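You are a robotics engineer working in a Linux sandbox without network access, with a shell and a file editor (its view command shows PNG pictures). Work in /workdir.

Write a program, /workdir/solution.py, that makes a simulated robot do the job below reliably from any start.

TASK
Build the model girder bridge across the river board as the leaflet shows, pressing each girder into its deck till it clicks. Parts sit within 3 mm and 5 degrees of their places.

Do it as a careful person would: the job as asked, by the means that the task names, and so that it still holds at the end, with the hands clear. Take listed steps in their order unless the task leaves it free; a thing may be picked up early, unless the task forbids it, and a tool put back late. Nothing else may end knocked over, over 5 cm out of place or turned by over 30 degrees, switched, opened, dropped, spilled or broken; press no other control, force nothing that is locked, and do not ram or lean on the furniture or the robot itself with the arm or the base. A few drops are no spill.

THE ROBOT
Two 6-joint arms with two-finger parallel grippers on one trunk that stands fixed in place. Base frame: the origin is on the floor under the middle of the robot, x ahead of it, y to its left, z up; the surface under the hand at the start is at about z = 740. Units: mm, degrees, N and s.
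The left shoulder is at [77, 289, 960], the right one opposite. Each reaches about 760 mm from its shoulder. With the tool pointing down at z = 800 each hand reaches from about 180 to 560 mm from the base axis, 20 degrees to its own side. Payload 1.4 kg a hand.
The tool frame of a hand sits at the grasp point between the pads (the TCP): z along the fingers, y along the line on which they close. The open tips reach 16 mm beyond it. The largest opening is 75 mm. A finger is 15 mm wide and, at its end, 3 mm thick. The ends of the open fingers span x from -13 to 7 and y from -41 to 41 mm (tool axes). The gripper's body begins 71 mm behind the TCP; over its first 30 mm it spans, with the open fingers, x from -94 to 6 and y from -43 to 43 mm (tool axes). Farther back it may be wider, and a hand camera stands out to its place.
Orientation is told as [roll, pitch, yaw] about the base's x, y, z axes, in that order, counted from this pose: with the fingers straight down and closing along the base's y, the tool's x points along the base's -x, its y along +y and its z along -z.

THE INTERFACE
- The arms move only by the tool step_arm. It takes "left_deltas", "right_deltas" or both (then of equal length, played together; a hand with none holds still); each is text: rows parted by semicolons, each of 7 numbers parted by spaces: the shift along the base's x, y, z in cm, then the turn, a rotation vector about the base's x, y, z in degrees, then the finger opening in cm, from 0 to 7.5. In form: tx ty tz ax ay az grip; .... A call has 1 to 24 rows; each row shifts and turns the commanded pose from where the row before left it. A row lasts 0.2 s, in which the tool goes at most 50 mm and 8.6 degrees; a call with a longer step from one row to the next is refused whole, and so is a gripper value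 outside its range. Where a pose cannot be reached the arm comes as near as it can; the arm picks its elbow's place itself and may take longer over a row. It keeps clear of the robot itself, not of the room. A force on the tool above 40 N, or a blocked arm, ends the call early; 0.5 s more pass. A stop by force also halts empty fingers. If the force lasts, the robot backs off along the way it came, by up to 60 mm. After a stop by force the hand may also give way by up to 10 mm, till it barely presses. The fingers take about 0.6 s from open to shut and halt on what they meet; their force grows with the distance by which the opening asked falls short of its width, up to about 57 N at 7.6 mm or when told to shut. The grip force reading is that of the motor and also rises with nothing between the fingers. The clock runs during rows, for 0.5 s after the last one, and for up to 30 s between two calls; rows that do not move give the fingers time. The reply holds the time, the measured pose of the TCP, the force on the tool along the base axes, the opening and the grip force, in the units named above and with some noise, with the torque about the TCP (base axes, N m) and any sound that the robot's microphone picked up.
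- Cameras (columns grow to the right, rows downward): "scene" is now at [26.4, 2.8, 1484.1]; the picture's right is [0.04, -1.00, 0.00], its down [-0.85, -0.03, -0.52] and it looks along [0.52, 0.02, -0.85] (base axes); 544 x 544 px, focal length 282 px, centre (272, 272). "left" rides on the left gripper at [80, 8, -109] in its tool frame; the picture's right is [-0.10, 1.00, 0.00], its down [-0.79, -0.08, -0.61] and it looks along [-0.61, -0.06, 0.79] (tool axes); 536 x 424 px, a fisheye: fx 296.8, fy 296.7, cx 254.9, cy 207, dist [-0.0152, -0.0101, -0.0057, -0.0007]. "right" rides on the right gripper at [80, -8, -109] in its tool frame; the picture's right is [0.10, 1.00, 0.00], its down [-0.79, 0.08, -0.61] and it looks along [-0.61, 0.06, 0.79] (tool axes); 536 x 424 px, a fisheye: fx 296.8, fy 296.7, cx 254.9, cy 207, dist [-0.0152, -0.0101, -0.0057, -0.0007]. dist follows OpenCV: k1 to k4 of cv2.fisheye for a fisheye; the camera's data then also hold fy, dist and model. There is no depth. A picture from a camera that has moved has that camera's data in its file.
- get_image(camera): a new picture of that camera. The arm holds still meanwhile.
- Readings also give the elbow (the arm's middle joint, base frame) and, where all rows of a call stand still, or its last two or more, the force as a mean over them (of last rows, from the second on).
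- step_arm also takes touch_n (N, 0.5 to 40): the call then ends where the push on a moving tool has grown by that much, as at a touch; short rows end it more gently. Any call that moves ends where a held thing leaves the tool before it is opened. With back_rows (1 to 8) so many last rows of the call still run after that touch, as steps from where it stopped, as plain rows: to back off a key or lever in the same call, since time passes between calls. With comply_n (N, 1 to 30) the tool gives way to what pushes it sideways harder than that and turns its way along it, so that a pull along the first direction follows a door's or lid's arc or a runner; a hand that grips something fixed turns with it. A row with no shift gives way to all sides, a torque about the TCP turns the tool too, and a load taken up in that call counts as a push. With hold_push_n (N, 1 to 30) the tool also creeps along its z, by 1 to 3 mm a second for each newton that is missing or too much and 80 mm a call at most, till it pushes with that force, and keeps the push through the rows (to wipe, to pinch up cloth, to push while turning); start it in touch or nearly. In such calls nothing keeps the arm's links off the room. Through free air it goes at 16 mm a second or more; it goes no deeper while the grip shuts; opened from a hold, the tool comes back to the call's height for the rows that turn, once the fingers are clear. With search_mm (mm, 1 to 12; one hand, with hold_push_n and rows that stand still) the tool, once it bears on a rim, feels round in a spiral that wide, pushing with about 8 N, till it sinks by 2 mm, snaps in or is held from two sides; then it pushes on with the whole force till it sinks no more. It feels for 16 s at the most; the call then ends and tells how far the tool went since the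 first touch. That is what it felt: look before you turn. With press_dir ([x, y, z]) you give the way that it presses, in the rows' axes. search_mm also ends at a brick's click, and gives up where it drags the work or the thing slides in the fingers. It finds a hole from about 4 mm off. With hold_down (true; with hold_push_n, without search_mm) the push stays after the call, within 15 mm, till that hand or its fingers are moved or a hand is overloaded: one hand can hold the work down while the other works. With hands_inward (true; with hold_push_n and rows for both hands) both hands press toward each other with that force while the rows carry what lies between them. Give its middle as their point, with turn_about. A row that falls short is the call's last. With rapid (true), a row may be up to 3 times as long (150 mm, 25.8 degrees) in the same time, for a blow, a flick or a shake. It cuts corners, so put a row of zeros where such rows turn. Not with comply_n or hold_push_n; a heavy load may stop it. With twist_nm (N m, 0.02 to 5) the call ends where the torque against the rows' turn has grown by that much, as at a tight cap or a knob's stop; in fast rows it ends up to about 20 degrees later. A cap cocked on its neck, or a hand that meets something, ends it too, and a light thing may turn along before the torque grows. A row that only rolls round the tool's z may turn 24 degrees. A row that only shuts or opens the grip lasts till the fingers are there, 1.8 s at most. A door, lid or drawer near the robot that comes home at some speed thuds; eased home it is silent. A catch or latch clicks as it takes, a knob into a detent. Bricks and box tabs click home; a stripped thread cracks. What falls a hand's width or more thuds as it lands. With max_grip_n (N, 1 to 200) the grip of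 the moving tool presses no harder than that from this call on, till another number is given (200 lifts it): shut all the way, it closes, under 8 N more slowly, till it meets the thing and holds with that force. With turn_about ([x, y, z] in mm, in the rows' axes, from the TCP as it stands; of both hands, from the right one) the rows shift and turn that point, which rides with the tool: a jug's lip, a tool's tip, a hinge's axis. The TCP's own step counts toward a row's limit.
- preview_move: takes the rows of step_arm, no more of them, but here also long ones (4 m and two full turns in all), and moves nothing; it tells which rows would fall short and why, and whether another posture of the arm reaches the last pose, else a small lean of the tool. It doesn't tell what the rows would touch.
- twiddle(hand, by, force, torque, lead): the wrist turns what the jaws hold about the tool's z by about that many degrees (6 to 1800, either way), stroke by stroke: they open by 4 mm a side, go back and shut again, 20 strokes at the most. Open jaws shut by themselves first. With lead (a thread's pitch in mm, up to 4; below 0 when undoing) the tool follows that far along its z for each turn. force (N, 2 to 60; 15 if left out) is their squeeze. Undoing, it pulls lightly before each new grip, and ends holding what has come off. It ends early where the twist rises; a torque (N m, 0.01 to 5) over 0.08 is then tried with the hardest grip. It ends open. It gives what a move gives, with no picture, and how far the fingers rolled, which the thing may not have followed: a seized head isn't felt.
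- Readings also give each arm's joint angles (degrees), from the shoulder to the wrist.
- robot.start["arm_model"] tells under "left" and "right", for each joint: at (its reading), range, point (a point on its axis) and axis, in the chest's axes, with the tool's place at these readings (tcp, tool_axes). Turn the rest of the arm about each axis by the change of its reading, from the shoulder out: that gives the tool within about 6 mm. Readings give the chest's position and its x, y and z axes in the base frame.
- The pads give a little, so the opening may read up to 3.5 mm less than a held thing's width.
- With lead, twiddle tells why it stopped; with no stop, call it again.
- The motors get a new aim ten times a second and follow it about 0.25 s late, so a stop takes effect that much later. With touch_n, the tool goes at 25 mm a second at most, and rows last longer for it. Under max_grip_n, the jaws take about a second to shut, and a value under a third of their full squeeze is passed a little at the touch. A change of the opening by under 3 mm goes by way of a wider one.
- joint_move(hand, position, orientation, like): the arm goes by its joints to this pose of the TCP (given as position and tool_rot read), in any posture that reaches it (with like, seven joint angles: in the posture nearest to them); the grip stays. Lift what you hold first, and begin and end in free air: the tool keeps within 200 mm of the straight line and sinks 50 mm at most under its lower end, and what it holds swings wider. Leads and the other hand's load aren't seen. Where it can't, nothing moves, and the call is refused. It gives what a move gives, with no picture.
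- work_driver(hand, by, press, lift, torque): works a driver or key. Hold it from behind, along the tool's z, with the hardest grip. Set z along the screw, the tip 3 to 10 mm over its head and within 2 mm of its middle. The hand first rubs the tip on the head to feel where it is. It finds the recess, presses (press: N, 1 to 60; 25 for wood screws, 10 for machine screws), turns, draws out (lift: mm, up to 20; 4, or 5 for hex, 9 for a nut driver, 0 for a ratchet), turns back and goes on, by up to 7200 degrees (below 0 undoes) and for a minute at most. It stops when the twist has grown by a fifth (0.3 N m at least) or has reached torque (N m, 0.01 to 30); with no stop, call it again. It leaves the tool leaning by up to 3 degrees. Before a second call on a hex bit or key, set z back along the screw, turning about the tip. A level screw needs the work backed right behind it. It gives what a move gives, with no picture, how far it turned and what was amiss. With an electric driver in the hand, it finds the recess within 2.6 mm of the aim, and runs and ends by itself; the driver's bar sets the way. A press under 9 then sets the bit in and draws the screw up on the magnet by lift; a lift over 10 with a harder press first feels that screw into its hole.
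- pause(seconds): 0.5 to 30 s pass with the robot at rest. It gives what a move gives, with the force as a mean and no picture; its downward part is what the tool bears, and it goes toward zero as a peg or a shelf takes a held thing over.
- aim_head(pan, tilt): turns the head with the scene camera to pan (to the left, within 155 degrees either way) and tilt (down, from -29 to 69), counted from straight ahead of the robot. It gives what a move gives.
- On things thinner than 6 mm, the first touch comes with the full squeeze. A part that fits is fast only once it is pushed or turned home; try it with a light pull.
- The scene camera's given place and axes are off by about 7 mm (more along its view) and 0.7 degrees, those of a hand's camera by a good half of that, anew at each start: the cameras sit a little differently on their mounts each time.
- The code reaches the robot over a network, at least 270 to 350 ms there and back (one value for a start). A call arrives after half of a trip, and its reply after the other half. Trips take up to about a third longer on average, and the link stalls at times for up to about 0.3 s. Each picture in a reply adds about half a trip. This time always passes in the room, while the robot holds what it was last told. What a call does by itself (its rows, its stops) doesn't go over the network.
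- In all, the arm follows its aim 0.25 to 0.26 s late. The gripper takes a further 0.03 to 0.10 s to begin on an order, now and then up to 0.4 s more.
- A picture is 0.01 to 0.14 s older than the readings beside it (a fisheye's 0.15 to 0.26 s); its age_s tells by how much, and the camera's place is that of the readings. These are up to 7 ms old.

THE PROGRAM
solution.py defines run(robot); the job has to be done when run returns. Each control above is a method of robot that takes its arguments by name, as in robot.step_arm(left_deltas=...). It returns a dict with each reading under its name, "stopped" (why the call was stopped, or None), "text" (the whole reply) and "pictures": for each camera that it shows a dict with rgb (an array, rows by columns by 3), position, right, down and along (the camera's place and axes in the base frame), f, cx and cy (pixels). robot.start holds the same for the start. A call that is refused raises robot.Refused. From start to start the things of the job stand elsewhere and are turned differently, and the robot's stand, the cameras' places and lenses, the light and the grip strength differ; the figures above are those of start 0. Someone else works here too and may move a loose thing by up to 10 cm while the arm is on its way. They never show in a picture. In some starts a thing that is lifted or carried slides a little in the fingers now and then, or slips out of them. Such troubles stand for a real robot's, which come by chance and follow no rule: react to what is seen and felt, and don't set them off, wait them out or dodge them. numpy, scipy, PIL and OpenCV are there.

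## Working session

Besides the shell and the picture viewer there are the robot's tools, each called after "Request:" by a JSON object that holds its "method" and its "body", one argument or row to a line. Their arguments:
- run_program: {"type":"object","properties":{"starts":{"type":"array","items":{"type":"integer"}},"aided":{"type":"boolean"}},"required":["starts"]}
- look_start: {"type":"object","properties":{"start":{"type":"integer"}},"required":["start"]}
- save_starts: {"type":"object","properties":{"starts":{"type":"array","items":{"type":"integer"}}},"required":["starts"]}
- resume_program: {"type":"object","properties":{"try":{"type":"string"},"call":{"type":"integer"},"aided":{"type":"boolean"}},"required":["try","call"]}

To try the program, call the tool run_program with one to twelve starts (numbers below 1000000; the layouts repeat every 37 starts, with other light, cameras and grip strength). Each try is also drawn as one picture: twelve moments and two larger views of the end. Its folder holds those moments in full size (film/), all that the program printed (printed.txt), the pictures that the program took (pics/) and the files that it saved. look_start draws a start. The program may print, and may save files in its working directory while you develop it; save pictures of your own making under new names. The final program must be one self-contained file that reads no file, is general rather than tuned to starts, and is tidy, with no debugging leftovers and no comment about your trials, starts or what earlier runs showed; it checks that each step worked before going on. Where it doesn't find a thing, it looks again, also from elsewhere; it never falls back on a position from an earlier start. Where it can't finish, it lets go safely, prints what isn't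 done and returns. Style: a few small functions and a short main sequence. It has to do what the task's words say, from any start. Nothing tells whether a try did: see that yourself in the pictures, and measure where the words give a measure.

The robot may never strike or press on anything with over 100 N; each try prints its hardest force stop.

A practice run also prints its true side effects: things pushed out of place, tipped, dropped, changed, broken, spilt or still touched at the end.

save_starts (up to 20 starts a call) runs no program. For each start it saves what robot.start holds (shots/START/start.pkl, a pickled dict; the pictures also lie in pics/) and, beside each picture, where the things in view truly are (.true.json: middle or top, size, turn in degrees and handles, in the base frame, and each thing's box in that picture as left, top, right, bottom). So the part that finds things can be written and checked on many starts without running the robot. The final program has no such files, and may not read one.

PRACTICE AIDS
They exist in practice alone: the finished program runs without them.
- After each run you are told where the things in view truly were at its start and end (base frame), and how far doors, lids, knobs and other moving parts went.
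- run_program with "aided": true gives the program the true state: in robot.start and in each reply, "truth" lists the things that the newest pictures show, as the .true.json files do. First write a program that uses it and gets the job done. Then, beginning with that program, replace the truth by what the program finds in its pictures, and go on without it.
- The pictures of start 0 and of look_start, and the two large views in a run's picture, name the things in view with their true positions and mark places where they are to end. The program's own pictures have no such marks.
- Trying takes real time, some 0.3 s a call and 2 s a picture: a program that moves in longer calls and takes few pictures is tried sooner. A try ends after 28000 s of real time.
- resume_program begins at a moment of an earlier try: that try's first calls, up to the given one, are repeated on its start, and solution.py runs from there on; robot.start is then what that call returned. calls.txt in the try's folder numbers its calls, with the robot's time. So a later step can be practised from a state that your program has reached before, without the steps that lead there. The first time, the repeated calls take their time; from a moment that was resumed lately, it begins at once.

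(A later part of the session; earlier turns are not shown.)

```bash
cd /workdir && cat src/10_geometry.py src/20_shapes.py
```

```text
"""Builds the model girder bridge.

One filter holds the places of all parts and the errors of both arms and all cameras; every picture refines it by
matching the edges of the parts' known shapes. Lengths are in mm, angles in degrees. The frame of a part has x across
the bridge, y along it and z up from the middle of its foot.
"""
import itertools
from contextlib import suppress
from functools import lru_cache

import cv2
import numpy as np
from numpy.linalg import inv, norm
from scipy.linalg import block_diag
from scipy.ndimage import gaussian_filter1d
from scipy.spatial import ConvexHull
from scipy.spatial.transform import Rotation

TABLE = 740.
SIGNS = (-1, 1)
DOWN = np.diag([-1., 1, -1])
RANDOM = np.random.default_rng(0)


class Trouble(Exception):
    """A step did not work."""


# ---------------------------------------------------------------- geometry

def spin(axes, angles):
    return Rotation.from_euler(axes, angles, degrees=True).as_matrix()


def pose(shift=(0, 0, 0), turn=np.eye(3)):
    """A pose as a 4 x 4 matrix, or a stack of them."""
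    result = np.zeros(np.broadcast_shapes(np.shape(shift)[:-1], turn.shape[:-2]) + (4, 4))
    result[..., :3, :3], result[..., :3, 3], result[..., 3, 3] = turn, shift, 1
    return result


def flat(x, y, z, yaw=0):
    return pose((x, y, z), spin('z', yaw))


def raised(place, height):
    return pose((0, 0, height)) @ place


def carry(place, points):
    return np.asarray(points, float) @ place[:3, :3].T + place[:3, 3]


def unit(vectors):
    return vectors / (norm(vectors, axis=-1, keepdims=True) + 1e-12)


def yaw_of(place):
    return np.degrees(np.arctan2(place[1, 0], place[0, 0]))


def twist(change):
    return pose(change[:3], Rotation.from_rotvec(change[3:], degrees=True).as_matrix())


def gap(start, end):
    """The shift and the rotation vector, in the outer axes, that lead from one pose to the other."""
    turn = Rotation.from_matrix(end[:3, :3] @ start[:3, :3].T).as_rotvec(degrees=True)
    return np.r_[end[:3, 3] - start[:3, 3], turn]


def backed(tool, way):
    return tool @ pose((0, 0, -way))


def grid(*values):
    return np.array(list(itertools.product(*values)), float)


def adjoint(place):
    """Turns a small motion in a frame's own axes into one about the outer origin."""
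    turn = place[:3, :3]
    return np.block([[turn, np.radians(np.cross(place[:3, 3], turn.T)).T], [np.zeros((3, 3)), turn]])


# ---------------------------------------------------------------- shapes

# Per material, measured against the table top: log red/green, log blue/green, log brightness and log texture,
# first their means and then their spreads.
MATERIALS = {
    'other': (0, 0, -.3, -3.5, .4, .4, .9, 1.2),
    'table': (0, 0, -.05, -5.5, .02, .03, .3, .6),
    'wood': (.15, -.23, -.03, -5.3, .045, .08, .3, .8),
    'grass': (-.17, -.56, -.48, -4, .04, .08, .3, .5),
    'water': (-.26, .07, -.55, -5.1, .06, .06, .35, .6),
    'sand': (.09, -.13, -.08, -4.5, .04, .07, .3, .5),
    'timber': (.21, -.31, -.5, -3.7, .08, .12, .4, .7),
    'stone': (.13, -.21, -.32, -3.5, .035, .06, .35, .55),
    'grey': (.02, .02, -.21, -4.6, .025, .035, .25, .9),
    'track': (.09, -.06, -.75, -2.1, .06, .08, .4, .5),
    'brass': (.12, -.12, -.35, -2.1, .05, .08, .4, .4),
    'hole': (.1, -.05, -1, -2.3, .25, .15, .6, .7),
    'red': (.92, -.21, -.7, -3.3, .18, .11, .4, .9),
    'black': (.03, .03, -1.1, -3.8, .12, .12, .45, .8),
}
PAINT = {name: number for number, name in enumerate(MATERIALS)}
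COLOURS = np.array(list(MATERIALS.values()), np.float32)

# Cross sections of a finger in the tool frame: z, x of its back, y of its inner and of its outer face.
FINGER = np.array([(16, -5.1, 0, 1.1), (10, -12.1, 0, 2.6), (-12, -29.2, .4, 6.5), (-25, -40.4, 1.1, 11.9),
                   (-44, -60, 1.9, 19.7), (-54, -94, 2.3, 22.4), (-70, -94, 2.6, 23)])


class Solid:
    """A convex piece of a body."""

    def __init__(self, corners, side, top=None):
        self.corners = corners = np.array(corners, float)
        hull = ConvexHull(corners)
        self.planes = hull.equations[np.unique(hull.equations.round(4) + 0., axis=0, return_index=True)[1]]
        touch = np.abs(corners @ self.planes[:, :3].T + self.planes[:, 3]) < 1e-3
        self.edges = [corners[[i, j]] for i, j in itertools.combinations(hull.vertices, 2)
                      if (touch[i] & touch[j]).sum() > 1]
        self.paint = np.where(self.planes[:, 2] > .99, PAINT[top or side], PAINT[side])
        self.triangles = corners[hull.simplices]
        self.low, self.high = corners.min(0), corners.max(0)
        self.middle, self.radius = (self.low + self.high) / 2, norm(self.high - self.low) / 2


def prism(outline, low, high, *paints):
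    return Solid([(x, y, z) for x, y in outline for z in (low, high)], *paints)


def block(x, y, width, length, low, high, *paints):
    return prism([(x + i * width / 2, y + j * length / 2) for i in SIGNS for j in SIGNS], low, high, *paints)


def bar(start, end, width):
    side = unit(np.subtract(end, start)) @ [[0, 1], [-1, 0]] * width / 2
    return [start + side, start - side, end + side, end - side]


def ring(x, y, radius):
    return [(x + radius * np.cos(a), y + radius * np.sin(a)) for a in np.radians(np.arange(0, 360, 45))]


def peg(x, y, z, height=9):
    levels = (3, 0), (3, height - 3), (1.6, height)
    return Solid([(*point, z + rise) for radius, rise in levels for point in ring(x, y, radius)], 'timber')


def masonry(length, width, height):
    return [block(0, 0, length - 1.4, width - 2, 0, height - 3, 'stone'), block(0, 0, length, width, height - 3, height, 'grey')]


def river_shape():
    def strip(xs, sign, inner, outer, paint):
        shore = [(x, sign * y - 5.2 * np.sin(x / 20.2) * (y < 230)) for x in xs for y in (inner, outer)]
        return prism(shore, 19.99, 20.01, paint)

    cuts = np.linspace(-75, 75, 11)
    bands = (140.2, 152.5, 'sand'), (152.5, 230, 'grass')
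    return ([block(0, 0, 150, 460, 1.4, 20, 'timber', 'water')]
            + [strip(xs, sign, *band) for xs in zip(cuts, cuts[1:]) for sign in SIGNS for band in bands]
            + [peg(22 * i, 182.6 * j, 20, 10) for i in SIGNS for j in (-1, 0, 1)])


def abutment_shape():
    return masonry(76, 40, 56) + [block(0, 11.5, 74.2, 15, 56, 66, 'stone'), peg(0, -6.5, 56)]


def footing_shape():
    points = [prism([(37.3 * i, 20), (37.3 * i, -20), (58 * i, 0)], 0, 17, 'stone') for i in SIGNS]
    return masonry(76, 42, 20) + points + [peg(22 * i, 0, 20) for i in SIGNS]


def pier_shape():
    return masonry(68, 34, 36) + [peg(0, 8.7 * i, 36) for i in SIGNS]


def deck_shape():
    return ([block(0, 0, 58, 183, 0, 10, 'grey'), block(0, 0, 30.2, 178, 10, 12, 'track')]
            + [block(23.5 * i, 55 * j, 5.8, 14.8, 9.99, 10.01, 'hole') for i in SIGNS for j in SIGNS]
            + [block(8.7 * i, 0, 1.4, 182, 12, 15, 'brass') for i in SIGNS])


def girder_shape():
    def strut(foot, head):
        return Solid([(x, y, z) for y, z in bar((foot, 10.8), (head, 67.4), 4.4) for x in (-2, 2)], 'red')

    struts = (78.3, 52.5), (26, 51.7), (26.3, .3)
    return ([block(0, 0, 5, 170, 8, 14, 'red'), block(0, 0, 5, 107.4, 62, 73, 'red')]
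            + [block(0, 55 * i, 5, 14, 0, 8, 'red') for i in SIGNS]
            + [block(0, 42 * i, 2.7, 2.7, 73, 80, 'red') for i in SIGNS]
            + [strut(foot * i, head * i) for foot, head in struts for i in SIGNS])


def bracing_shape():
    return ([block(23.65 * i, 0, 10.7, 100, 0, 8, 'red') for i in SIGNS]
            + [prism(ring(23.6 * i, 42 * j, 2.3), 7.99, 8.01, 'hole') for i in SIGNS for j in SIGNS]
            + [block(0, y, 36.6, 5.8, 1, 7, 'red') for y in (-47.1, 0, 47.1)]
            + [prism(bar((-18.3 * i, 1.8 * j), (18.3 * i, 45.5 * j), 3), 4, 5.5, 'red') for i in SIGNS for j in SIGNS])


def rack_shape():
    rails = [block(x + 5.6 * i, 0, 5, 80, 6, 20.5, 'wood') for x in (-75, -25, 25, 75) for i in SIGNS]
    return [block(0, 0, 199, 189, 0, 6, 'wood')] + rails


@lru_cache
def hand_shape(opening):
    """A hand in the tool frame: twelve pieces of fingers, then the body and the camera."""
    def corners(sign, z, back, inner, outer):
        return [(x, sign * (opening / 2 + y), z) for x in (back, 6.5) for y in (inner, outer)]

    return ([Solid(corners(sign, *a) + corners(sign, *b), 'black')
             for a, b in zip(FINGER, FINGER[1:]) for sign in SIGNS]
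            + [block(x, 0, 31, 90, -86, -68, 'black') for x in (-80, -49, -18)]
            + [block(-55, 0, 82, 62, -125, -86, 'black'), block(-44, 0, 80, 94, -200, -125, 'black'),
               block(28, 0, 84, 24, -125, -105, 'black'), block(86, 0, 36, 44, -135, -98, 'black')])


def link_shapes():
    """The forearm and the wrist, roughly, in the frames of their joints."""
    cube = grid(SIGNS, SIGNS, SIGNS) * 40
    return [Solid(np.vstack([cube, cube + (245, 0, 60)]), 'other')], [block(35, 0, 140, 70, -40, 80, 'black')]


def edge_points(solids, spacing):
    """Points along all edges, and the step from each to the next."""
    points, steps = [], []
    for start, end in (edge for solid in solids for edge in solid.edges):
        count = int(norm(end - start) / spacing + .3)
        points += [start + (end - start) * (i + .5) / count for i in range(count)]
        steps += [(end - start) / max(count, 1)] * count
    return np.array(points), np.array(steps)


def face_points(solids, count=400):
    """Random points on the outer faces: place, normal times area, and material."""
    corners = np.concatenate([solid.triangles for solid in solids])
    areas = np.cross(corners[:, 1] - corners[:, 0], corners[:, 2] - corners[:, 0]) / 2
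    owners = np.repeat(solids, [len(solid.triangles) for solid in solids])
    chosen = RANDOM.choice(len(corners), count, p=norm(areas, axis=1) / norm(areas, axis=1).sum())
    points = (RANDOM.dirichlet((1, 1, 1), count)[:, None] @ corners[chosen])[:, 0]
    faces = [(solid.planes @ np.r_[point, 1]).argmax() for solid, point in zip(owners[chosen], points)]
    normals = np.array([solid.planes[face, :3] for solid, face in zip(owners[chosen], faces)])
    paint = np.array([solid.paint[face] for solid, face in zip(owners[chosen], faces)])
    outside = np.c_[points + .005 * normals, np.ones(count)].T
    free = np.min([(solid.planes @ outside).max(0) for solid in solids], 0) > 0
    return points[free], normals[free] * norm(areas, axis=1).sum() / count, paint[free]


def distance(points, solids):
    """How far points lie outside the solids, up to 30 mm."""
    result = np.full(points.shape[:-1], 30.)
    low, high = np.min([solid.low for solid in solids], 0), np.max([solid.high for solid in solids], 0)
    near = ((points > low - 30) & (points < high + 30)).all(-1)
    if near.any():
        points = np.c_[points[near], np.ones(near.sum())].T
        result[near] = np.min([(solid.planes @ points).max(0) for solid in solids if solid.high[2] - solid.low[2] > .1], 0)
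    return np.minimum(result, 30)


def hand_skin():
    """Points all over the shut hand, and how each moves as it opens."""
    sections = np.vstack([FINGER, (FINGER[2:5] + FINGER[1:4]) / 2])
    finger = np.array([(x, y, z) for z, back, inner, outer in sections
                       for x in np.linspace(back, 6.5, 2 - int(back / 13)) for y in (inner, max(outer, 3))])
    rest = hand_shape(0)[12:]
    rest = np.unique(np.vstack([edge_points(rest, 22)[0]] + [solid.corners for solid in rest]), axis=0)
    jaws = np.repeat([.5, -.5, 0], [len(finger), len(finger), len(rest)])
    return np.vstack([finger, finger * (1, -1, 1), rest]), np.outer(jaws, (0, 1, 0))


HAND_SKIN, HAND_JAWS = hand_skin()


def cast(eye, rays, bodies):
    """Where rays first meet the bodies: distance, material and the face's normal."""
    depth, paint, normal = np.full(len(rays), 1e9), np.zeros(len(rays), int), np.zeros((len(rays), 3))
    for body in bodies:
        place = body.pose()
        origin, ways = carry(inv(place), eye), rays @ place[:3, :3]
        for solid in body.solids:
            toward = solid.middle - origin
            outside = toward @ toward - solid.radius ** 2
            near = np.flatnonzero(ways @ toward > (np.sqrt(outside) if outside > 0 else -1e9))
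            if len(near):
                rate = ways[near] @ solid.planes[:, :3].T + 1e-12
                reach = -(solid.planes @ np.r_[origin, 1]) / rate
                entries = np.where(rate < 0, reach, -1e9)
                entry, face = entries.max(1), entries.argmax(1)
                hit = (entry > 0) & (entry < np.where(rate > 0, reach, 1e9).min(1)) & (entry < depth[near])
                near, face = near[hit], face[hit]
                depth[near], paint[near] = entry[hit], solid.paint[face]
                normal[near] = solid.planes[face, :3] @ place[:3, :3].T
    return depth, paint, normal
```

```bash
cd /workdir && cat src/30_pictures.py src/40_filter.py src/50_arms.py
```

```text
# ---------------------------------------------------------------- pictures

def camera_pose(picture):
    axes = np.array([picture['right'], picture['down'], picture['along']]).T
    return pose(picture['position'], Rotation.from_matrix(axes).as_matrix())


def sample(image, pixels):
    pixels = pixels.astype(np.float32)
    return cv2.remap(image, pixels[..., 0], pixels[..., 1], cv2.INTER_LINEAR, borderMode=cv2.BORDER_REPLICATE)


def likeness(colours, paint):
    """From 0 to 1: how well colours suit a material."""
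    model = COLOURS[paint]
    return (1 + (((colours[..., :3] - model[..., :3]) / model[..., 4:7]) ** 2).sum(-1) / 6) ** -2.5


class View:
    """A picture with its lens, the place of its camera and its colours as measured against the table top."""

    def __init__(self, picture, camera, covers=()):
        self.lens, self.camera, self.place = picture, camera, camera.pose()
        self.centre = np.array([picture['cx'], picture['cy']])
        self.focal = np.array([picture['f'], picture.get('fy', picture['f'])])
        self.bend = [*picture['dist'][::-1], 1] if 'dist' in picture else None
        self.rgb = cv2.GaussianBlur(picture['rgb'].astype(np.float32), (0, 0), .6)
        self.hidden = self.blind_spots(covers)
        logs, bright = np.log(self.rgb + 3), np.log(self.rgb.mean(2) + 3)
        grain = cv2.GaussianBlur(np.abs(bright - cv2.medianBlur(bright, 5)), (0, 0), 2.5)
        self.colours = np.dstack([logs[..., 0] - logs[..., 1], logs[..., 2] - logs[..., 1], bright, np.log(grain + 1e-3)])
        camera.tint = self.table_tint() if camera.tint is None else camera.tint
        self.colours -= np.float32([*camera.tint, np.percentile(bright[~self.hidden], 70), 0])

    def cover(self, mask, corners):
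        """Marks the pixels of a convex shape whose corners are given in the camera's axes."""
        if corners[:, 2].min() > 0:
            cv2.fillConvexPoly(mask, cv2.convexHull(self.pixels(corners).round().astype(np.int32)), 1)

    def blind_spots(self, covers):
        """The pixels outside the lens's circle or behind the given solids of the camera's own hand."""
        hidden = np.zeros(self.rgb.shape[:2], np.uint8)
        hidden[[0, -1]] = hidden[:, [0, -1]] = 1
        hidden[cv2.blur(self.rgb.max(2), (3, 3)) < 6] = 1
        for solid in covers:
            self.cover(hidden, carry(inv(self.camera.local), solid.corners))
        if self.bend:
            hidden[int(self.pixels(carry(inv(self.camera.local), (6.5, 0, -52)))[1]):] = 1
        return cv2.dilate(hidden, np.ones((7, 7), np.uint8)) > 0

    def table_tint(self):
        """The commonest colour where the picture shows the table top."""
        rows, columns = np.nonzero(~self.hidden & (self.colours[..., 2] > 4.2) & (self.colours[..., 2] < 5.5))
        x, y, _ = self.ground(np.c_[columns, rows], TABLE).T
        tints = cv2.blur(self.colours, (3, 3))[rows, columns, :2][(x > 330) & (x < 750) & (np.abs(y) < 650)]
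        counts, reds, blues = np.histogram2d(*tints.T, bins=80, range=[(-.2, .3), (-.35, .2)])
        red, blue = np.unravel_index(cv2.GaussianBlur(counts, (0, 0), 2).argmax(), counts.shape)
        return np.median(tints[norm(tints - (reds[red], blues[blue]), axis=1) < .04], axis=0)

    def pixels(self, points):
        """Projects points given in the camera's axes."""
        radius = np.hypot(points[..., :1], points[..., 1:2]) + 1e-9
        if self.bend:
            angle = np.arctan2(radius, points[..., 2:])
            scale = angle * np.polyval(self.bend, np.minimum(angle, 1.3) ** 2) / radius
        else:
            scale = 1 / np.maximum(points[..., 2:], 1e-3)
        return self.centre + self.focal * scale * points[..., :2]

    def project(self, points):
        return self.pixels(carry(inv(self.place), points))

    def rays(self, pixels):
        offset = (pixels - self.centre) / self.focal
        angle = radius = norm(offset, axis=-1, keepdims=True) + 1e-9
        for _ in range(8):
            angle = radius / np.polyval(self.bend, np.minimum(angle, 1.3) ** 2) if self.bend else np.arctan(radius)
        return np.concatenate([offset * np.sin(angle) / radius, np.cos(angle)], -1) @ self.place[:3, :3].T

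    def ground(self, pixels, height):
        rays = self.rays(pixels)
        return self.place[:3, 3] + rays * (height - self.place[2, 3]) / np.minimum(rays[:, 2:], -1e-3)

    def index(self, pixels):
        column, row = np.moveaxis(np.clip(pixels + .5, 0, np.array(self.hidden.shape[::-1]) - 1).astype(int), -1, 0)
        return row, column

    def odds(self, bodies):
        """Per pixel and material: the odds of that material against any. The bodies' own pixels tell nothing."""
        deviation = (((self.colours[:, :, None] - COLOURS[:, :4]) / COLOURS[:, 4:]) ** 2).sum(-1)
        density = (1 + deviation / 6) ** -5 / COLOURS[:, 4:].prod(-1)
        blank = self.hidden.astype(np.uint8)
        for body in [body for body in bodies if body.parent is not self.camera.parent]:
            for solid in body.solids:
                self.cover(blank, carry(inv(self.place) @ body.pose(), solid.corners))
        return np.where(blank[..., None], .6, density / density.mean(-1, keepdims=True)).astype(np.float32)

    def outline(self, body, bodies):
        """The visible points of a body where two materials meet, with their normals in the picture and the materials."""
        place = body.pose()
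        points = carry(place, body.points)
        pixels = self.project(points)
        along = self.project(points + .1 * body.steps @ place[:3, :3].T) - pixels
        thinned = np.arange(len(points)) * .618 % 1 < norm(along, axis=1) * 10 / 3
        keep = thinned & ~self.hidden[self.index(pixels)]
        points, pixels, normals = points[keep], pixels[keep], unit(along[keep]) @ [[0, 1], [-1, 0]]
        eye = self.place[:3, 3]
        depth, paint, _ = cast(eye, self.rays(np.vstack([pixels - .03 * normals, pixels + .03 * normals])), bodies)
        paint = paint.reshape(2, -1).T
        keep = (np.abs(depth.reshape(2, -1).min(0) - norm(points - eye, axis=1)) < .6) & (paint[:, 0] != paint[:, 1])
        return points[keep], normals[keep], paint[keep]

    def edges(self, points, normals, paint, reach):
        """Along each normal, in half pixels: where edges lie, and how well each suits the expected materials."""
        offsets = np.arange(-reach - 3, reach + 3.1, .5)
        lines = self.project(points)[:, None] + offsets[:, None] * normals[:, None]
        aside = (normals @ [[0, 1.5], [-1.5, 0]])[:, None]
        left, middle, right = (sample(self.rgb, lines + i * aside) for i in (-1, 0, 1))
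        mean = (left + middle + right) / 3
        across, along = (np.sqrt(g.mean(-1) ** 2 + 3 * ((g - g.mean(-1, keepdims=True)) ** 2).sum(-1))
                         for g in (np.gradient(mean, .5, axis=1), (right - left) / 3))
        before, after = np.roll(across, 1, 1), np.roll(across, -1, 1)
        peak = (across > before) & (across >= after) & ~self.hidden[self.index(lines)]
        offsets = offsets + peak * .25 * (after - before) / np.maximum(2 * across - before - after, 1e-6)
        sharp = across ** 2 / (across ** 2 + 2 * along ** 2 + (.02 * (mean.mean(-1) + 12)) ** 2)
        colours = (sample(self.colours, lines + .7 * aside) + sample(self.colours, lines - .7 * aside)) / 2
        suits = [np.where(side > 0, likeness(colours, side), 1) for side in (paint[:, :1], paint[:, 1:])]
        proper, swapped = (np.prod([np.maximum(np.roll(suit, 3 * i, 1), np.roll(suit, 5 * i, 1))
                                    for suit, i in zip(suits, order)], axis=0) for order in ((1, -1), (-1, 1)))
        return offsets[:, 6:-6], (peak * sharp * proper / np.sqrt(proper + swapped + 1e-9))[:, 6:-6]


# ---------------------------------------------------------------- the filter

class Frame:
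    """A pose that rides on a parent frame and is known to within some spread."""

    def __init__(self, world, parent, local, spread):
        self.world, self.parent, self.local = world, parent, local
        self.slot = np.arange(len(spread)) + len(world.cov)
        world.cov = block_diag(world.cov, np.diag(np.square(spread)))
        world.frames.append(self)

    def pose(self):
        return self.parent.pose() @ self.local if self.parent else self.local

    def motions(self):
        """How the frame moves with each of its own unknowns."""
        return adjoint(self.pose())

    def jacobian(self):
        result = self.parent.jacobian() if self.parent else np.zeros((6, len(self.world.cov)))
        result[:, self.slot] += self.motions()
        return result

    def correct(self, change):
        self.local = self.local @ twist(change)

    def loosen(self, spread):
        self.world.cov[self.slot, self.slot] += np.square(spread)

    def attach(self, parent, spread, local=None):
        """Puts the frame on another parent: where it is, or at the given place."""
        if local is None:
            local = inv(parent.pose()) @ self.pose() if parent else self.pose()
        self.parent, self.local = parent, local
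        self.world.cov[self.slot] = self.world.cov[:, self.slot] = 0
        self.loosen(spread)


class Camera(Frame):
    tint = None


class Body(Frame):
    """A thing with a shape. It counts in pictures and in plans once it is known."""

    def __init__(self, world, name, solids, parent=None):
        super().__init__(world, parent, np.eye(4), np.zeros(6))
        self.name, self.solids, self.known = name, solids, parent is not None
        self.points, self.steps = edge_points(solids, 2.5)


def rough_fit(slopes, strength, reach, prior):
    """A random search, from coarse to fine, for the change that brings most outline points onto edges."""
    some = RANDOM.permutation(len(slopes))[:300]
    _, gains, ways = np.linalg.svd(slopes[some], full_matrices=False)
    ways, gains = ways[:9], gains[:9] / np.sqrt(len(some))
    slopes, prior = slopes[some] @ ways.T, ways @ prior
    mean, cov = np.zeros(len(ways)), np.diag(np.minimum(1, reach / 3 / (gains + 1e-9)) ** 2)
    for blur in np.geomspace(max(reach / 5, 1.2), 1.2, 6):
        tries = np.vstack([mean, RANDOM.multivariate_normal(mean, cov, 1200, method='cholesky')])
        reward = np.log(.15 + 5 * blur * gaussian_filter1d(strength[some], 2 * blur, axis=1, mode='constant'))
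        at = np.clip(2 * (tries @ slopes.T + reach) + .5, 0, strength.shape[1] - 1).astype(int)
        score = .3 * reward[np.arange(len(some)), at].sum(1) - .5 * ((tries - prior) ** 2).sum(1)
        best = tries[np.argsort(-score)[:40]]
        mean, cov = best[:10].mean(0), 1.2 * np.cov(best.T) + .05 * cov
    return mean @ ways


def fine_fit(slopes, offsets, strength, reach, prior, change, fuzz):
    """Draws each outline point to the edges near it. Gives the change, its covariance and each point's support."""
    for window in np.geomspace(min(reach / 2, 3), max(reach / 8, .6), 6):
        pull = strength * np.exp(-.5 * ((offsets - (slopes @ change)[:, None]) / window) ** 2)
        total = pull.sum(1) + 1e-12
        support = total / (total + .15)
        weighted = slopes.T * support / (4 * window ** 2 + fuzz ** 2)
        cov = inv(np.eye(len(prior)) + weighted @ slopes)
        change = cov @ (prior + weighted @ ((pull * offsets).sum(1) / total))
    return change, cov, support


class World:
    """All frames, and the joint covariance of their errors."""

    def __init__(self):
        self.frames, self.cov = [], np.zeros((0, 0))

    def bodies(self):
        return [frame for frame in self.frames if isinstance(frame, Body) and frame.known]

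    def state(self):
        return self.cov.copy(), [(frame.parent, frame.local) for frame in self.frames]

    def restore(self, state):
        self.cov = state[0].copy()
        for frame, (parent, local) in zip(self.frames, state[1]):
            frame.parent, frame.local = parent, local

    def linearise(self, view, bodies):
        """The outline points of the bodies, and how they move across their edges with each unknown."""
        view.place, own, rows = view.camera.pose(), view.camera.jacobian(), []
        scene = list(dict.fromkeys(self.bodies() + bodies))
        for body in bodies:
            points, normals, paint = view.outline(body, scene)
            pixels = view.project(points)
            slope = np.stack([((view.project(points + step) - pixels) * normals).sum(1) * 10 for step in .1 * np.eye(3)], 1)
            slopes = np.hstack([slope, np.radians(np.cross(points, slope))]) @ (body.jacobian() - own)
            rows.append((points, normals, paint, slopes, .25 * norm(slope, axis=1)))
        return [np.concatenate(column) for column in zip(*rows)]

    def match(self, view, bodies, least=.4):
        """Refines the filter by the bodies' edges in a view, if a large enough share of them fits.

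        Gives the number of fitting points beyond that share.
        """
        before = self.state()
        values, vectors = np.linalg.eigh(self.cov)
        root = (vectors * np.sqrt(np.abs(values)))[:, values > 1e-7]
        prior, reach = np.zeros(root.shape[1]), None
        for _ in range(5):
            points, normals, paint, slopes, fuzz = self.linearise(view, bodies)
            if len(points) < 15:
                self.support = np.zeros(15)
                break
            slopes = slopes @ root
            reach = reach or int(np.clip(2.5 * np.percentile(norm(slopes, axis=1), 80), 4, 60))
            offsets, strength = view.edges(points, normals, paint, reach)
            change = rough_fit(slopes, strength, reach, prior) if reach > 5 else np.zeros(len(prior))
            change, cov, self.support = fine_fit(slopes, offsets, strength, reach, prior, change, fuzz)
            for frame in self.frames:
                frame.correct(root[frame.slot] @ change)
            prior, self.cov = prior - change, root @ cov @ root.T
            if reach == 2:
                break
            reach = max(2, (reach + 2) // 3)
        merit = (self.support - least).sum()
        if merit <= 0:
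            self.restore(before)
        view.place = view.camera.pose()
        return merit
# ---------------------------------------------------------------- the arms

AXES = 'zyyyzx'
LINKS = (0, 0, 0), (20, 0, 0), (0, 0, 264), (245, 0, 60), (74, 0, 0), (0, 0, 0)
FLANGE = pose((166.3, 0, -44), spin('y', 90))
LIMITS = np.array([(-140, -80, -58, -83, -83, -113), (140, 110, 83, 83, 83, 113)])
STIFFNESS = np.array([5, 7, 7, .26, .27, .2]) * 1000
WOBBLE = np.array([.15, .2, .2, .35, .35, .35])


@lru_cache(64)
def chain(*joints):
    """The frames of the joints and of the tool, counted from the arm's foot."""
    frames = [np.eye(4)]
    for axis, link, angle in zip(AXES, LINKS, joints):
        frames.append(frames[-1] @ pose(link, spin(axis, angle)))
    return frames[1:] + [frames[-1] @ FLANGE]


def solve(tools):
    """The joint angles for tool poses counted from the arm's foot. Out of reach, the elbow is straight."""
    row_x, row_y, row_z, _ = np.moveaxis(tools @ inv(FLANGE), (-2, -1), (0, 1))
    pan = np.arctan2(row_y[3], row_x[3])
    ahead, aside = np.cos(pan) * row_x + np.sin(pan) * row_y, np.cos(pan) * row_y - np.sin(pan) * row_x
    pitch = np.arctan2(-row_z[0], ahead[0])
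    out, up = ahead[3] - 20 - 74 * np.cos(pitch), row_z[3] + 74 * np.sin(pitch)
    upper, fore = 264, np.hypot(245, 60)
    bend = np.arccos(np.clip((out ** 2 + up ** 2 - upper ** 2 - fore ** 2) / (2 * upper * fore), -1, 1))
    shoulder = np.arctan2(out, up) - np.arctan2(fore * np.sin(bend), upper + fore * np.cos(bend))
    elbow = bend - np.arctan2(245, 60)
    wrist = pitch - shoulder - elbow, np.arcsin(np.clip(aside[0], -1, 1)), np.arctan2(-aside[2], aside[1])
    return np.degrees(np.stack([pan, shoulder, elbow, *wrist], -1))


def stride(start, end, pace):
    """How many rows it takes from one pose to the other, at so many mm a row."""
    return (norm(gap(start, end).reshape(2, 3), axis=1) / (pace, 7.6)).max()


def clearance(points, bodies):
    """How far each set of points keeps from the table and from the bodies, up to 30 mm."""
    result = np.minimum(points[..., 2] - TABLE, 30)
    for body in bodies:
        result = np.minimum(result, distance(carry(inv(body.pose()), points), body.solids))
    return result.min(-1)


def load_points(tools, points):
    return points @ tools[:, :3, :3].mT + tools[:, None, :3, 3]


def hand_points(tools, opening):
    """Points all over the hand, for each of the tool poses."""
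    return load_points(tools, HAND_SKIN + HAND_JAWS * np.reshape(opening, (-1, 1, 1)))


def hand_room(tools, opening, bodies):
    """The clearance of the hand in each pose. Girders could pass between its points, so theirs are tried as well."""
    girders = np.vstack([np.zeros(3)] + [carry(body.pose(), body.points[::11]) for body in bodies if body.name == 'girder'])
    inside = distance((girders - tools[:, None, :3, 3]) @ tools[:, :3, :3], hand_shape(0)[12:]).min(1)
    return np.minimum(inside, clearance(hand_points(tools, opening), bodies))


class Arm(Frame):
    """The true pose of a hand: the joint readings plus the errors of the arm's mount and of its joints."""

    def __init__(self, world, robot, name, side):
        self.robot, self.name, self.side = robot, name, side
        self.foot = pose((60, 300 * side, 960))
        mount = Frame(world, None, self.foot, (4, 4, 4, 1.2, 1.2, 1.2))
        super().__init__(world, mount, np.zeros(18), np.r_[[2] * 6, WOBBLE, [.6] * 6])
        self.hand = Body(world, 'hand', hand_shape(75), self)
        self.links = [Body(world, 'link', solids, self) for solids in link_shapes()]
        self.joints = self.held = self.other = None
        self.read(robot.start)
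        self.rest, self.opening = self.joints, 75
        self.bracket = inv(self.foot @ chain(*self.joints)[-1]) @ camera_pose(robot.start['pictures'][name])
        self.camera = Camera(world, self, self.bracket, (3, 3, 4, .4, .4, .4))

    @staticmethod
    def blend(joints):
        """How the unknowns add up to each joint's error: a fixed part, a wandering one and one that goes with the roll."""
        roll = np.radians(joints[5])
        return np.hstack([np.eye(6), np.eye(6), np.kron([np.sin(roll), np.cos(roll)], np.eye(6)[:, 3:])])

    def frames(self):
        return self.parent.pose() @ chain(*self.joints + self.blend(self.joints) @ self.local)

    def pose(self):
        return self.frames()[-1]

    def screws(self):
        return np.array([adjoint(frame)[:, 3 + 'xyz'.index(axis)] for frame, axis in zip(self.frames(), AXES)]).T

    def motions(self):
        return self.screws() @ self.blend(self.joints)

    def correct(self, change):
        self.local = self.local + change

    def note(self, reading):
        """Takes in a read tool pose. The farther the joints have gone, the less of their wandering is known."""
        joints = solve(inv(self.foot) @ reading)
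        if self.joints is not None:
            travel = np.abs(joints - self.joints)
            kept, slot, cov = np.exp(-(travel + travel.mean()) / 20), self.slot[6:12], self.world.cov
            self.local = self.local * np.r_[np.ones(6), kept, np.ones(6)]
            cov[slot] *= kept[:, None]
            cov[:, slot] *= kept
            cov[slot, slot] += (1 - kept ** 2) * WOBBLE ** 2
        self.joints = joints

    def read(self, reply):
        self.note(pose(reply[self.name + '_position'], spin('xyz', reply[self.name + '_tool_rot']) @ DOWN))
        self.width, self.force = reply[self.name + '_grip_width'], np.array(reply[self.name + '_ft_force'])
        self.hand.solids, frames = hand_shape(round(self.width)), chain(*self.joints)
        for link, frame in zip(self.links, frames[2:]):
            link.local = inv(frames[-1]) @ frame

    def joints_for(self, tools):
        """The joint readings at which the tool truly has these poses."""
        joints = solve(inv(self.parent.pose()) @ tools)
        roll = np.radians(joints[..., 5:])
        fixed, wandering, sine, cosine = np.split(self.local, (6, 12, 15))
        return joints - fixed - wandering - np.sin(roll) * np.r_[0, 0, 0, sine] - np.cos(roll) * np.r_[0, 0, 0, cosine]

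    def margin(self, tools):
        joints = self.joints_for(tools)
        return np.minimum(joints - LIMITS[0], LIMITS[1] - joints).min(-1)

    def rows(self, tools):
        rows = [np.r_[gap(a, b), self.opening] / (10, 10, 10, 1, 1, 1, 10) for a, b in zip(tools, tools[1:])]
        return {self.name + '_deltas': ';'.join(' '.join(f'{value:.4f}' for value in row) for row in rows)}

    def play(self, way, **options):
        """Sends the command along a list of joint angles."""
        tools = [chain(*self.rest)[-1]]
        for start, end in zip([self.rest, *way], [*way, way[-1]]):
            count = int(stride(tools[-1], chain(*end)[-1], 45)) + 1
            tools += [chain(*joints)[-1] for joints in np.linspace(start, end, count + 1)[1:]]
        self.rest = way[-1]
        for first in range(0, len(tools) - 1, 24):
            reply = self.robot.step_arm(**self.rows(tools[first:first + 25]), **options)
            self.world.read(reply)
            if reply['stopped'] or 'out of reach' in reply['text']:
                self.rest = self.joints
                raise Trouble(f'the {self.name} arm was {reply["stopped"] or "sent out of reach"}')

    def way(self, goal, count, arch=(0, 0, 0)):
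        """Joint angles that ease from the present command to the goal, in an arch that keeps off the robot's body."""
        phase = np.pi * np.arange(count + 1)[:, None] / count
        joints = self.rest + (goal - self.rest) * (1 - np.cos(phase)) / 2
        tools = pose(np.sin(phase) * arch) @ np.array([chain(*each)[-1] for each in joints])
        tools[:, 0, 3] = np.maximum(tools[:, 0, 3], min(*tools[[0, -1], 0, 3], 340))
        return np.clip(solve(tools[1:]), *LIMITS)

    def go(self, goal, arch=(0, 0, 0), pace=40):
        goal = np.clip(goal, *LIMITS)
        tools = [chain(*joints)[-1] for joints in self.way(goal, 20, arch)]
        self.play(self.way(goal, int(21 * max(stride(a, b, pace) for a, b in zip(tools, tools[1:]))) + 1, arch))

    def reach(self, tool):
        """A short move that allows for the lag that the arm now has behind its command."""
        self.go(self.joints_for(tool) + self.rest - self.joints, pace=20)

    def relax(self):
        """Takes the command back to where the arm is, so that it presses no more."""
        self.go(self.joints, pace=20)

    def move(self, tool, within=2):
        """A short move through free air, repeated against sag and friction till the fingertips are there."""
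        for _ in range(4):
            self.reach(tool)
            if norm(self.force) * np.cos(np.radians(self.joints[2] - 14)) > 16:
                raise Trouble(f'the {self.name} hand bears on something')
            miss = gap(self.pose(), tool)
            if norm(miss[:3]) + .7 * norm(miss[3:]) < within:
                break
        self.rest = self.joints

    def slide(self, tool):
        """A straight move through free air."""
        start, change = self.pose(), gap(self.pose(), tool)
        count = int(norm(change[:3]) / 12) + 1
        tools = [pose(start[:3, 3] + change[:3] * share, twist(change * share)[:3, :3] @ start[:3, :3])
                 for share in np.arange(1, count + 1) / count]
        self.play(np.clip(self.joints_for(np.array(tools)) + self.rest - self.joints, *LIMITS))
        self.rest = self.joints

    def obstacles(self):
        return self.world.obstacles() + [body for body in self.world.bodies() if body.parent is self.other]

    def lack(self, way):
        """By how much the hand and its load come nearer to things along a way than they should."""
        others, share, errors = self.obstacles(), np.linspace(0, 1, len(way)), self.blend(way[-1]) @ self.local
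        load = carry(self.held.local, self.held.points[::3]) if self.held else np.zeros((1, 3))
        tools = self.parent.pose() @ np.array([chain(*joints + errors)[-1] for joints in way])
        rooms = np.minimum(hand_room(tools, max(self.width, self.opening), others), clearance(load_points(tools, load), others))
        wanted = np.minimum(22, np.minimum(rooms[0] + 80 * share, rooms[-1] + 80 - 80 * share))
        return (wanted - rooms).max()

    def passes(self, way):
        """Asks the robot whether it could follow a way."""
        tools = [chain(*joints)[-1] for joints in [self.rest, *way]]
        return 'fall short' not in self.robot.preview_move(**self.rows(tools))['text']

    def arches(self, goal, lowest):
        """The arches toward a goal, the best first: the small ones that clear everything, then those that nearly do."""
        arches = grid((0, -50, -120, 60), (0, 90 * self.side), (0, 30, 60, 100, 150, 210))
        narrow = []
        for arch in arches[np.argsort(norm(arches, axis=1))] + (0, 0, lowest):
            narrow.append((self.lack(self.way(goal, 32, arch)), *arch))
            if narrow[-1][0] < 4:
                yield narrow.pop()[1:]
        yield from (arch for lack, *arch in sorted(narrow) if lack < 25)

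    def swing(self, *tools):
        """A long move to the first of the poses to which there is a clear way."""
        for tool in tools:
            goal = np.clip(self.joints_for(tool), *LIMITS)
            for arch in itertools.islice(self.arches(goal, min(norm(gap(self.pose(), tool)[:3]) / 6, 40)), 6):
                if self.passes(self.way(goal, 24, arch)):
                    self.go(goal, arch)
                    self.rest = self.joints
                    return
        raise Trouble(f'the {self.name} arm finds no way')

    def grip(self, opening, force=200):
        self.opening = min(opening, 75)
        self.play([self.rest] * 4, max_grip_n=force)

    def grips(self, part, grasp):
        width = part.kind.widths[grasp]
        return max(width - 5, 1) < self.width < width + 3

    def holds(self):
        return bool(self.held) and self.grips(self.held, self.held.grasp)

    def strain(self, point, force):
        """How far the joints give way under a force that the hand exerts at a point."""
        screws = self.screws()
        return (np.degrees(screws[:3].T) + np.cross(screws[3:].T, point)) @ force / STIFFNESS
```

```bash
cd /workdir && cat src/60_site.py src/65_seeing.py src/70_plan.py
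```

```text
# ---------------------------------------------------------------- the parts and how they can be held

PAD = np.array([-2, 0, 8])
ACROSS, ALONG, UPRIGHT = spin('z', 90), np.eye(3), spin('x', 90)
STANDING = [np.eye(4)]
MASONRY = 'abutment', 'footing', 'pier'


def tipped(axis, rise, angles=(90,)):
    return [pose((0, 0, rise), spin(axis, angle * sign)) for angle in angles for sign in SIGNS]


def peg_pinches(x, y, z):
    return [((x, y, z + 12.5), spin('z', yaw), 6, 6) for yaw in range(0, 180, 30)]


def pinches(closing, width, cost, xs, ys, zs):
    """Places for the pads: the point between them, the turn that takes y to their line, the width and a cost."""
    return [(point, closing, width, cost + norm(point[:2]) / 30) for point in grid(xs, ys, zs)]


def clashes(grasps, skin):
    """For each two grasps: whether no plane parts some piece of one hand from the other, as they come and go."""
    ways = unit(np.delete(grid(*[range(-2, 3)] * 3), 62, 0)[::2]).astype(np.float32)
    pieces = HAND_SKIN[:, 2] >= -44, (HAND_SKIN[:, 2] <= -44) & (HAND_SKIN[:, 0] < 7), (HAND_SKIN[:, 2] < -90) & (HAND_SKIN[:, 0] > -15)
    sweep = np.maximum(-50 * grasps[:, :3, 2] @ ways.T, 0)
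    reaches = [((skin[:, piece] @ ways.T).max(1) + sweep).astype(np.float32) for piece in pieces]
    return np.any([(one[:, None] + other[:, ::-1]).min(-1) > -8 for one in reaches for other in reaches], 0)


class Kind:
    """A sort of part: its shape, how it can lie, how deep it goes onto its seat and all the ways to hold it."""

    def __init__(self, name, solids, rests, depth, firm, loose=(), turns=(0, 180)):
        self.name, self.solids, self.rests, self.depth, self.turns = name, solids, rests, depth, turns
        self.squeeze = 200 if name == 'girder' else 22
        self.level = TABLE + {'deck': 10, 'bracing': 10, 'river board': 0, 'rack': 0}.get(name, 3)
        angles = grid(range(0, 360, 10), (0, 180))
        every = [*firm, *loose]
        tools = np.vstack([pose(point, closing @ spin('yz', angles)) @ pose(-PAD) for point, closing, *_ in every])
        widths, costs = np.repeat([pinch[2:] for pinch in every], len(angles), axis=0).T
        openings = np.minimum(widths + (9 if name in ('deck', 'bracing') else 14), 75)
        skin, points = hand_points(tools, openings), edge_points(solids, 5)[0]
        room = distance(skin, solids).min(1)
        for opening in set(openings):
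            some = (room > .7) & (openings == opening)
            room[some] = np.minimum(room[some], distance(load_points(inv(tools[some]), points), hand_shape(opening)).min(1, initial=30))
        free, costs = room > .7, costs + 4 * np.maximum(3 - room, 0)
        self.grasps, self.widths, self.openings, self.costs = tools[free], widths[free], openings[free], costs[free]
        self.firm, self.doubts = np.flatnonzero(free) < len(firm) * len(angles), np.zeros((2, free.sum()))
        self.clash = np.where(clashes(self.grasps, skin[free]), np.inf, 0)


def kit():
    """The kinds of things, by name."""
    kinds = [
        Kind('river board', river_shape(), STANDING, 0, peg_pinches(-22, 0, 20),
             pinches(spin('y', -15) @ ACROSS, 0, 0, [-88], [0], [18])),
        Kind('rack', rack_shape(), STANDING, 0, pinches(ACROSS, 16.5, 0, (-75, -25), [0], [20])),
        Kind('abutment', abutment_shape(), STANDING + tipped('x', 20), 10,
             pinches(ALONG, 40, 0, (-22, 0, 22), [0], [42]),
             pinches(UPRIGHT, 56, 1, (-24, 24), [-10], [28]) + pinches(UPRIGHT, 66, 1, (-24, 24), [13], [33])
             + peg_pinches(0, -6.5, 56), turns=[0]),
        Kind('footing', footing_shape(), STANDING, 10, pinches(ALONG, 42, 0, (-20, 0, 20), [0], [15]),
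             peg_pinches(-22, 0, 20) + peg_pinches(22, 0, 20)),
        Kind('pier', pier_shape(), STANDING + tipped('x', 17), 9, pinches(ALONG, 34, 0, (-18, 0, 18), [0], [25]),
             pinches(UPRIGHT, 36, 1, (-22, 22), [0], [18]) + peg_pinches(0, -8.7, 36) + peg_pinches(0, 8.7, 36)),
        Kind('deck', deck_shape(), STANDING, 9, pinches(ACROSS, 58, 0, [0], (-55, -15, 15, 55), [12.5])),
        Kind('girder', girder_shape(), STANDING + tipped('y', 2.5, (20, 45, 68, 90)), 8,
             pinches(ACROSS, 5, 0, [0], (-47, -24, 0, 24, 47), [67]) + pinches(UPRIGHT, 11, 8, [0], (-26, 26), [67.5]),
             pinches(ACROSS, 4.4, 2, [0], (-62, 62), [47]) + pinches(UPRIGHT, 65, 1, (-9.5, 9.5), (-20, 20), [40.5])),
        Kind('bracing', bracing_shape(), STANDING, 8, pinches(ACROSS, 58, 0, [0], (-25, 0, 25), [11])
             + pinches(ALONG, 5.8, 6, [0], [0], [11]) + pinches(ACROSS, 9, 8, (-23.6, 23.6), (-24, 24), [11]))]
    return {kind.name: kind for kind in kinds}


class Part(Body):
    def __init__(self, world, kind):
        super().__init__(world, kind.name, kind.solids)
        self.kind, self.seated, self.clicked = kind, False, False
        self.grasp = self.tried = self.home = None

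    def doubt_grasp(self):
        """Makes the grasp last tried, and those from about the same direction, less likely to be chosen."""
        if self.tried:
            side, grasp = self.tried
            self.kind.doubts[side] += 3 * (self.kind.grasps[:, :3, 2] @ self.kind.grasps[grasp, :3, 2] > .95)

    def group(self):
        """The part with all that rides on it."""
        return [self] + [body for body in self.world.bodies() if body.parent is self]


class Site(World):
    """The robot and the kit on the table."""

    def __init__(self, robot):
        super().__init__()
        self.robot = robot
        self.arms = [Arm(self, robot, 'right', -1), Arm(self, robot, 'left', 1)]
        self.arms[1].other, self.arms[0].other = self.arms
        self.head = Camera(self, Frame(self, None, np.eye(4), np.zeros(6)), np.eye(4), (5, 5, 8, .5, .5, .5))
        counts = {'abutment': 2, 'deck': 2, 'girder': 4, 'bracing': 2}
        self.parts = {name: [Part(self, kind) for _ in range(counts.get(name, 1))] for name, kind in kit().items()}
        (self.river,), (self.rack,) = self.parts['river board'], self.parts['rack']
        self.stand = Body(self, 'stand', [block(0, 0, 324, 860, 790, 893, 'black')]
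                          + [block(60, 300 * side, 130, 130, 890, 990, 'black') for side in SIGNS])
        self.leaflet = Body(self, 'leaflet', [block(220, 0, 200, 460, 0, 300, 'other')])
        self.leaflet.local, self.part = flat(700, 0, TABLE), self.river

    def read(self, reply):
        self.part.clicked |= self.part.name == 'girder' and ('snap' in reply['text'] or 'click' in reply['text'])
        for arm in self.arms:
            arm.read(reply)

    def arm_at(self, y):
        return self.arms[int(y > 0)]

    def obstacles(self, *but):
        resting = [body for body in self.bodies() if not isinstance(body.parent, Arm) and body not in but]
        return resting + [self.stand, self.leaflet]
# ---------------------------------------------------------------- looking and finding

SIGHT = np.array([-.36, 0, .93])


def look(arm):
    picture = arm.robot.get_image(camera=arm.name)['pictures'][arm.name]
    arm.camera.loosen((.03, .03, .03, .01, .01, .01))
    return View(picture, arm.camera, arm.hand.solids[:12])


def effort(arm, tools):
    """The cost of hand poses that can also be left upward and backward. It grows toward the joints' limits."""
    margin = np.min([arm.margin(each) for each in (tools, raised(tools, 30), backed(tools, 50))], 0)
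    return np.where(margin > 0, 8 * np.exp(-np.abs(margin) / 7), np.inf)


def parked(arm):
    return norm(arm.pose()[:3, 3] - (270, 440 * arm.side, 975)) < 30


def park(arm):
    if not parked(arm):
        arm.swing(flat(270, 440 * arm.side, 975, 35 * arm.side) @ pose(turn=DOWN))


def make_way(arm):
    if not arm.other.held:
        park(arm.other)


def obscurity(arm, tools, part):
    """From 0 to 2 for each hand pose: how edge-on its camera sees a part, plus how much of it the other arm hides."""
    points = carry(part.pose(), part.points[::len(part.points) // 24])
    sights = (tools @ arm.bracket)[:, None, :3, 3] - points
    lines = points[:, None] + sights[:, :, None] * np.linspace(.1, .8, 12)[:, None]
    hidden = clearance(lines, [arm.other.hand, *arm.other.links]) < 0
    return 1 - np.abs(unit(sights) @ part.pose()[:3, 0]).mean(1) + hidden.mean(1)


def gaze(arm, point, way, lean=0, turn=0, held=None):
    """Turns a hand's camera on a point from some way off, with about the wished lean and turn."""
    make_way(arm)
    heading = np.degrees(np.arctan2(*(point - arm.foot[:3, 3])[1::-1]))
    leans, turns, ways = grid(range(-30, 60, 10), range(-90, 91, 15), way * np.array([1, 1.2, 1.5])).T
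    tools = pose(point, spin('yz', np.c_[-leans, heading + turns]) @ DOWN) @ pose(-arm.bracket[:3, 3] - np.outer(ways, SIGHT))
    cost = effort(arm, tools) + np.abs(leans - lean) / 10 + np.abs(turns - turn) / 20 + 10 * ways / way
    cost += 30 - hand_room(tools, 75, arm.obstacles()) + np.maximum(860 - tools[:, 2, 3], 0)
    if held:
        cost += 15 * obscurity(arm, tools, held)
    if cost.min() == np.inf:
        raise Trouble('a place is out of sight')
    arm.opening = 75
    arm.swing(*tools[np.argsort(cost)[:min((cost < np.inf).sum(), 12):3]])
    return arm


def guesses(site, view, part, middle, radius, rests):
    """The likeliest places of a part near a point, by the colours that its faces would cover."""
    shapes = [(inv(part.pose()) @ body.pose(), body.solids) for body in part.group()]
    faces = [(carry(local, points), normals @ local[:3, :3].T, paint)
             for local, solids in shapes for points, normals, paint in [face_points(solids, 400 // len(shapes))]]
    points, normals, paint = map(np.concatenate, zip(*faces))
    odds = view.odds([body for body in site.bodies() if body not in part.group() + [site.river]])

    def places(tries):
        return pose(np.c_[tries[:, :2], np.zeros(len(tries))], spin('z', tries[:, 2:3])) @ rests[tries[:, 3].astype(int)]

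    def best(tries, count, blur):
        evidence = np.log(.1 + cv2.GaussianBlur(odds, (0, 0), blur))
        seen = (inv(view.place) @ places(tries)).astype(np.float32)
        spots = points.astype(np.float32) @ seen[:, :3, :3].mT + seen[:, None, :3, 3]
        facing = -(normals.astype(np.float32) @ seen[:, :3, :3].mT * spots).sum(-1) / norm(spots, axis=-1) ** 3
        score = (np.maximum(facing, 0) * evidence[(*view.index(view.pixels(spots)), paint)]).sum(1)
        tries, kept = tries[np.argsort(-score)], []
        while len(tries) and len(kept) < count:
            kept.append(tries[0])
            tries = tries[(np.abs(tries - tries[0]) > (15, 15, 25, .5)).any(1)]
        return np.array(kept)

    offsets = np.linspace(-radius, radius, int(radius / 8) + 2)
    tries = grid(middle[0] + offsets, middle[1] + offsets, range(-80, 360 // len(part.kind.turns) - 80, 20), range(len(rests)))
    for count, spread in (40, 6), (20, 3), (12, 1.5):
        tries = best(tries, count, spread / 2)
        tries = np.vstack([tries] + [tries + RANDOM.normal(size=tries.shape) * (spread, spread, spread, 0) for _ in range(40)])
    return places(best(tries, 6, .7))


def has_room(site, part):
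    """Whether a part, where it is thought to be, is clear of the things that are known."""
    others = site.obstacles(*part.group())
    twins = [norm(middle_of(other) - middle_of(part)) < 12 for other in others if other.name == part.name]
    return not any(twins) and clearance(carry(part.pose(), part.points), others) > -8


def choose(site, view, part, options, least):
    """Fits a part to a view from each of the options (place, spread, trust) and keeps the best fit, if there is one."""
    before, best, state = site.state(), 0, site.state()
    for place, spread, trust in options:
        if place is None:
            part.loosen(spread)
        else:
            part.attach(None, spread, place)
        merit = site.match(view, part.group(), least)
        merit -= (1 - trust) * (merit + 20)
        if merit > best and (place is None or has_room(site, part)):
            best, state = merit, site.state()
        site.restore(before)
    site.restore(state)
    return bool(best > 0)


def stays(part):
    """The options that a part is where it was, or has slid on its support or between the pads."""
    normal = np.abs(part.local[1 if isinstance(part.parent, Arm) else 2, :3])
    spread = np.r_[1.1 - normal, .1 + normal]
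    return [(None, .1 * spread, 1), (None, 2 * spread, .9)] + [(None, 7 * spread, .8)] * (not part.seated)


def see(site, view, part):
    """Brings the place of a part up to date. Tells whether it is about where it was thought to be."""
    return choose(site, view, part, stays(part), .3 if part.parent or part in (site.river, site.rack) else .35)


def find(site, view, part, middle, radius):
    """Looks for a part all over a region of a view. Tells whether it was found."""
    board = part in (site.river, site.rack)
    by_water = not board and norm(site.river.pose()[:2, 3] - middle[:2]) < 240
    heights = (part.kind.level, TABLE + 20) if by_water or part.name == 'girder' else (part.kind.level,)
    rests = np.array([raised(rest, height) for rest in part.kind.rests for height in heights])
    spread = (4, 4, .5, .1, .1, 2) if board else [4] * 6
    options = [(place, spread, .8) for place in guesses(site, view, part, middle, radius, rests)]
    return choose(site, view, part, options + stays(part) * part.known, .42)


def middle_of(part):
    return carry(part.pose(), part.points.mean(0))


def gaze_at(site, part):
    middle = middle_of(part)
    view = look(gaze(site.arm_at(middle[1]), middle, 150 + np.ptp(part.points[:, 1]) / 2, 15))
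    see(site, view, site.river)
    return view


def search(site, parts):
    """Looks for the unknown ones among the parts, ever farther from where they should be, and each find again from near."""
    missing = [part for part in parts if not part.known]
    spots = grid(range(260, 660, 95), range(-540, 620, 105))
    spots = missing and spots[np.argsort(norm(spots - middle_of(missing[0])[:2], axis=1))[:24]].tolist()
    for spot in spots:
        view = look(gaze(site.arm_at(spot[1]), np.r_[spot, TABLE + 10], 320))
        see(site, view, site.river)
        for part in missing:
            part.known = find(site, view, part, np.array(spot), 170)
        for part in [part for part in missing if part.known]:
            view, part.known = gaze_at(site, part), False
            part.known = find(site, view, part, middle_of(part), 90)
        missing = [part for part in missing if not part.known]
        if not missing:
            return
# ---------------------------------------------------------------- planning

def hold_costs(site, part, places):
    """The cost of holding a part, for each arm, each of the places and each grasp."""
    tools = places[:, None] @ part.kind.grasps
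    costs = np.array([effort(arm, tools) for arm in site.arms])
    costs += np.maximum(TABLE + 105 - (tools @ site.arms[0].bracket)[..., 2, 3], 0) / 8
    able = costs.min(0) < np.inf
    openings = np.broadcast_to(part.kind.openings, able.shape)[able]
    for way in 0, 40:
        room = hand_room(backed(tools[able], way), openings, site.obstacles(part))
        costs[:, able] += np.where(room > -3, 5 * np.exp(-np.abs(room) / 4) - 10 * np.minimum(room, 0), np.inf)
    return costs


def meeting_costs(site, part, places):
    """The same for a handover, where each wrist should keep to its own side."""
    wrists = backed(places[:, None] @ part.kind.grasps, 170)[..., 1, 3]
    return hold_costs(site, part, places) + [np.maximum(90 - arm.side * wrists, 0) / 8 for arm in site.arms]


class Route:
    """The best ways to bring a part to its seat: straight, by a rest on the water, or from hand to hand.

    For each arm and grasp, `options` has the cost of the remaining way by each stop, and `onward` the least of them.
    """

    def __init__(self, site, part, base, seat):
        kind, river = part.kind, site.river.pose()
        seats = np.array([seat @ flat(0, 0, 0, turn) for turn in kind.turns])
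        rests = np.array([flat(-20, y, 20, yaw) for y, yaw in grid((-90, 90), range(0, 360, 30))])[:24 * (kind.name in MASONRY)]
        turns = grid((0, -90, 90), range(0, 360, 30))
        meetings = pose((max(river[0, 3] - 150, 340), 0, 890), spin('yz', turns)) @ pose(-part.points.mean(0))
        self.stops = [(what, place) for what, places in (('seat', seats), ('rest', rests), ('meeting', meetings)) for place in places]
        seat = hold_costs(site, part, base.pose() @ seats) + np.where(kind.firm, kind.doubts[:, None], np.inf)
        rest = hold_costs(site, part, river @ rests)
        meeting = meeting_costs(site, part, meetings) + np.abs(turns[:, :1]) / 30
        self.onward = seat.min(1) + kind.costs
        for _ in range(2):
            retake = (rest + self.onward[:, None]).min((0, 2))[:, None]
            takeover = [[(kind.clash[:, cost < np.inf] + cost[cost < np.inf]).min(1, initial=np.inf) for cost in costs]
                        for costs in (meeting + self.onward[:, None])[::-1]]
            self.options = np.hstack([seat, rest + retake + 10, meeting + takeover + 12])
            self.onward = self.options.min(1) + kind.costs + kind.doubts
```

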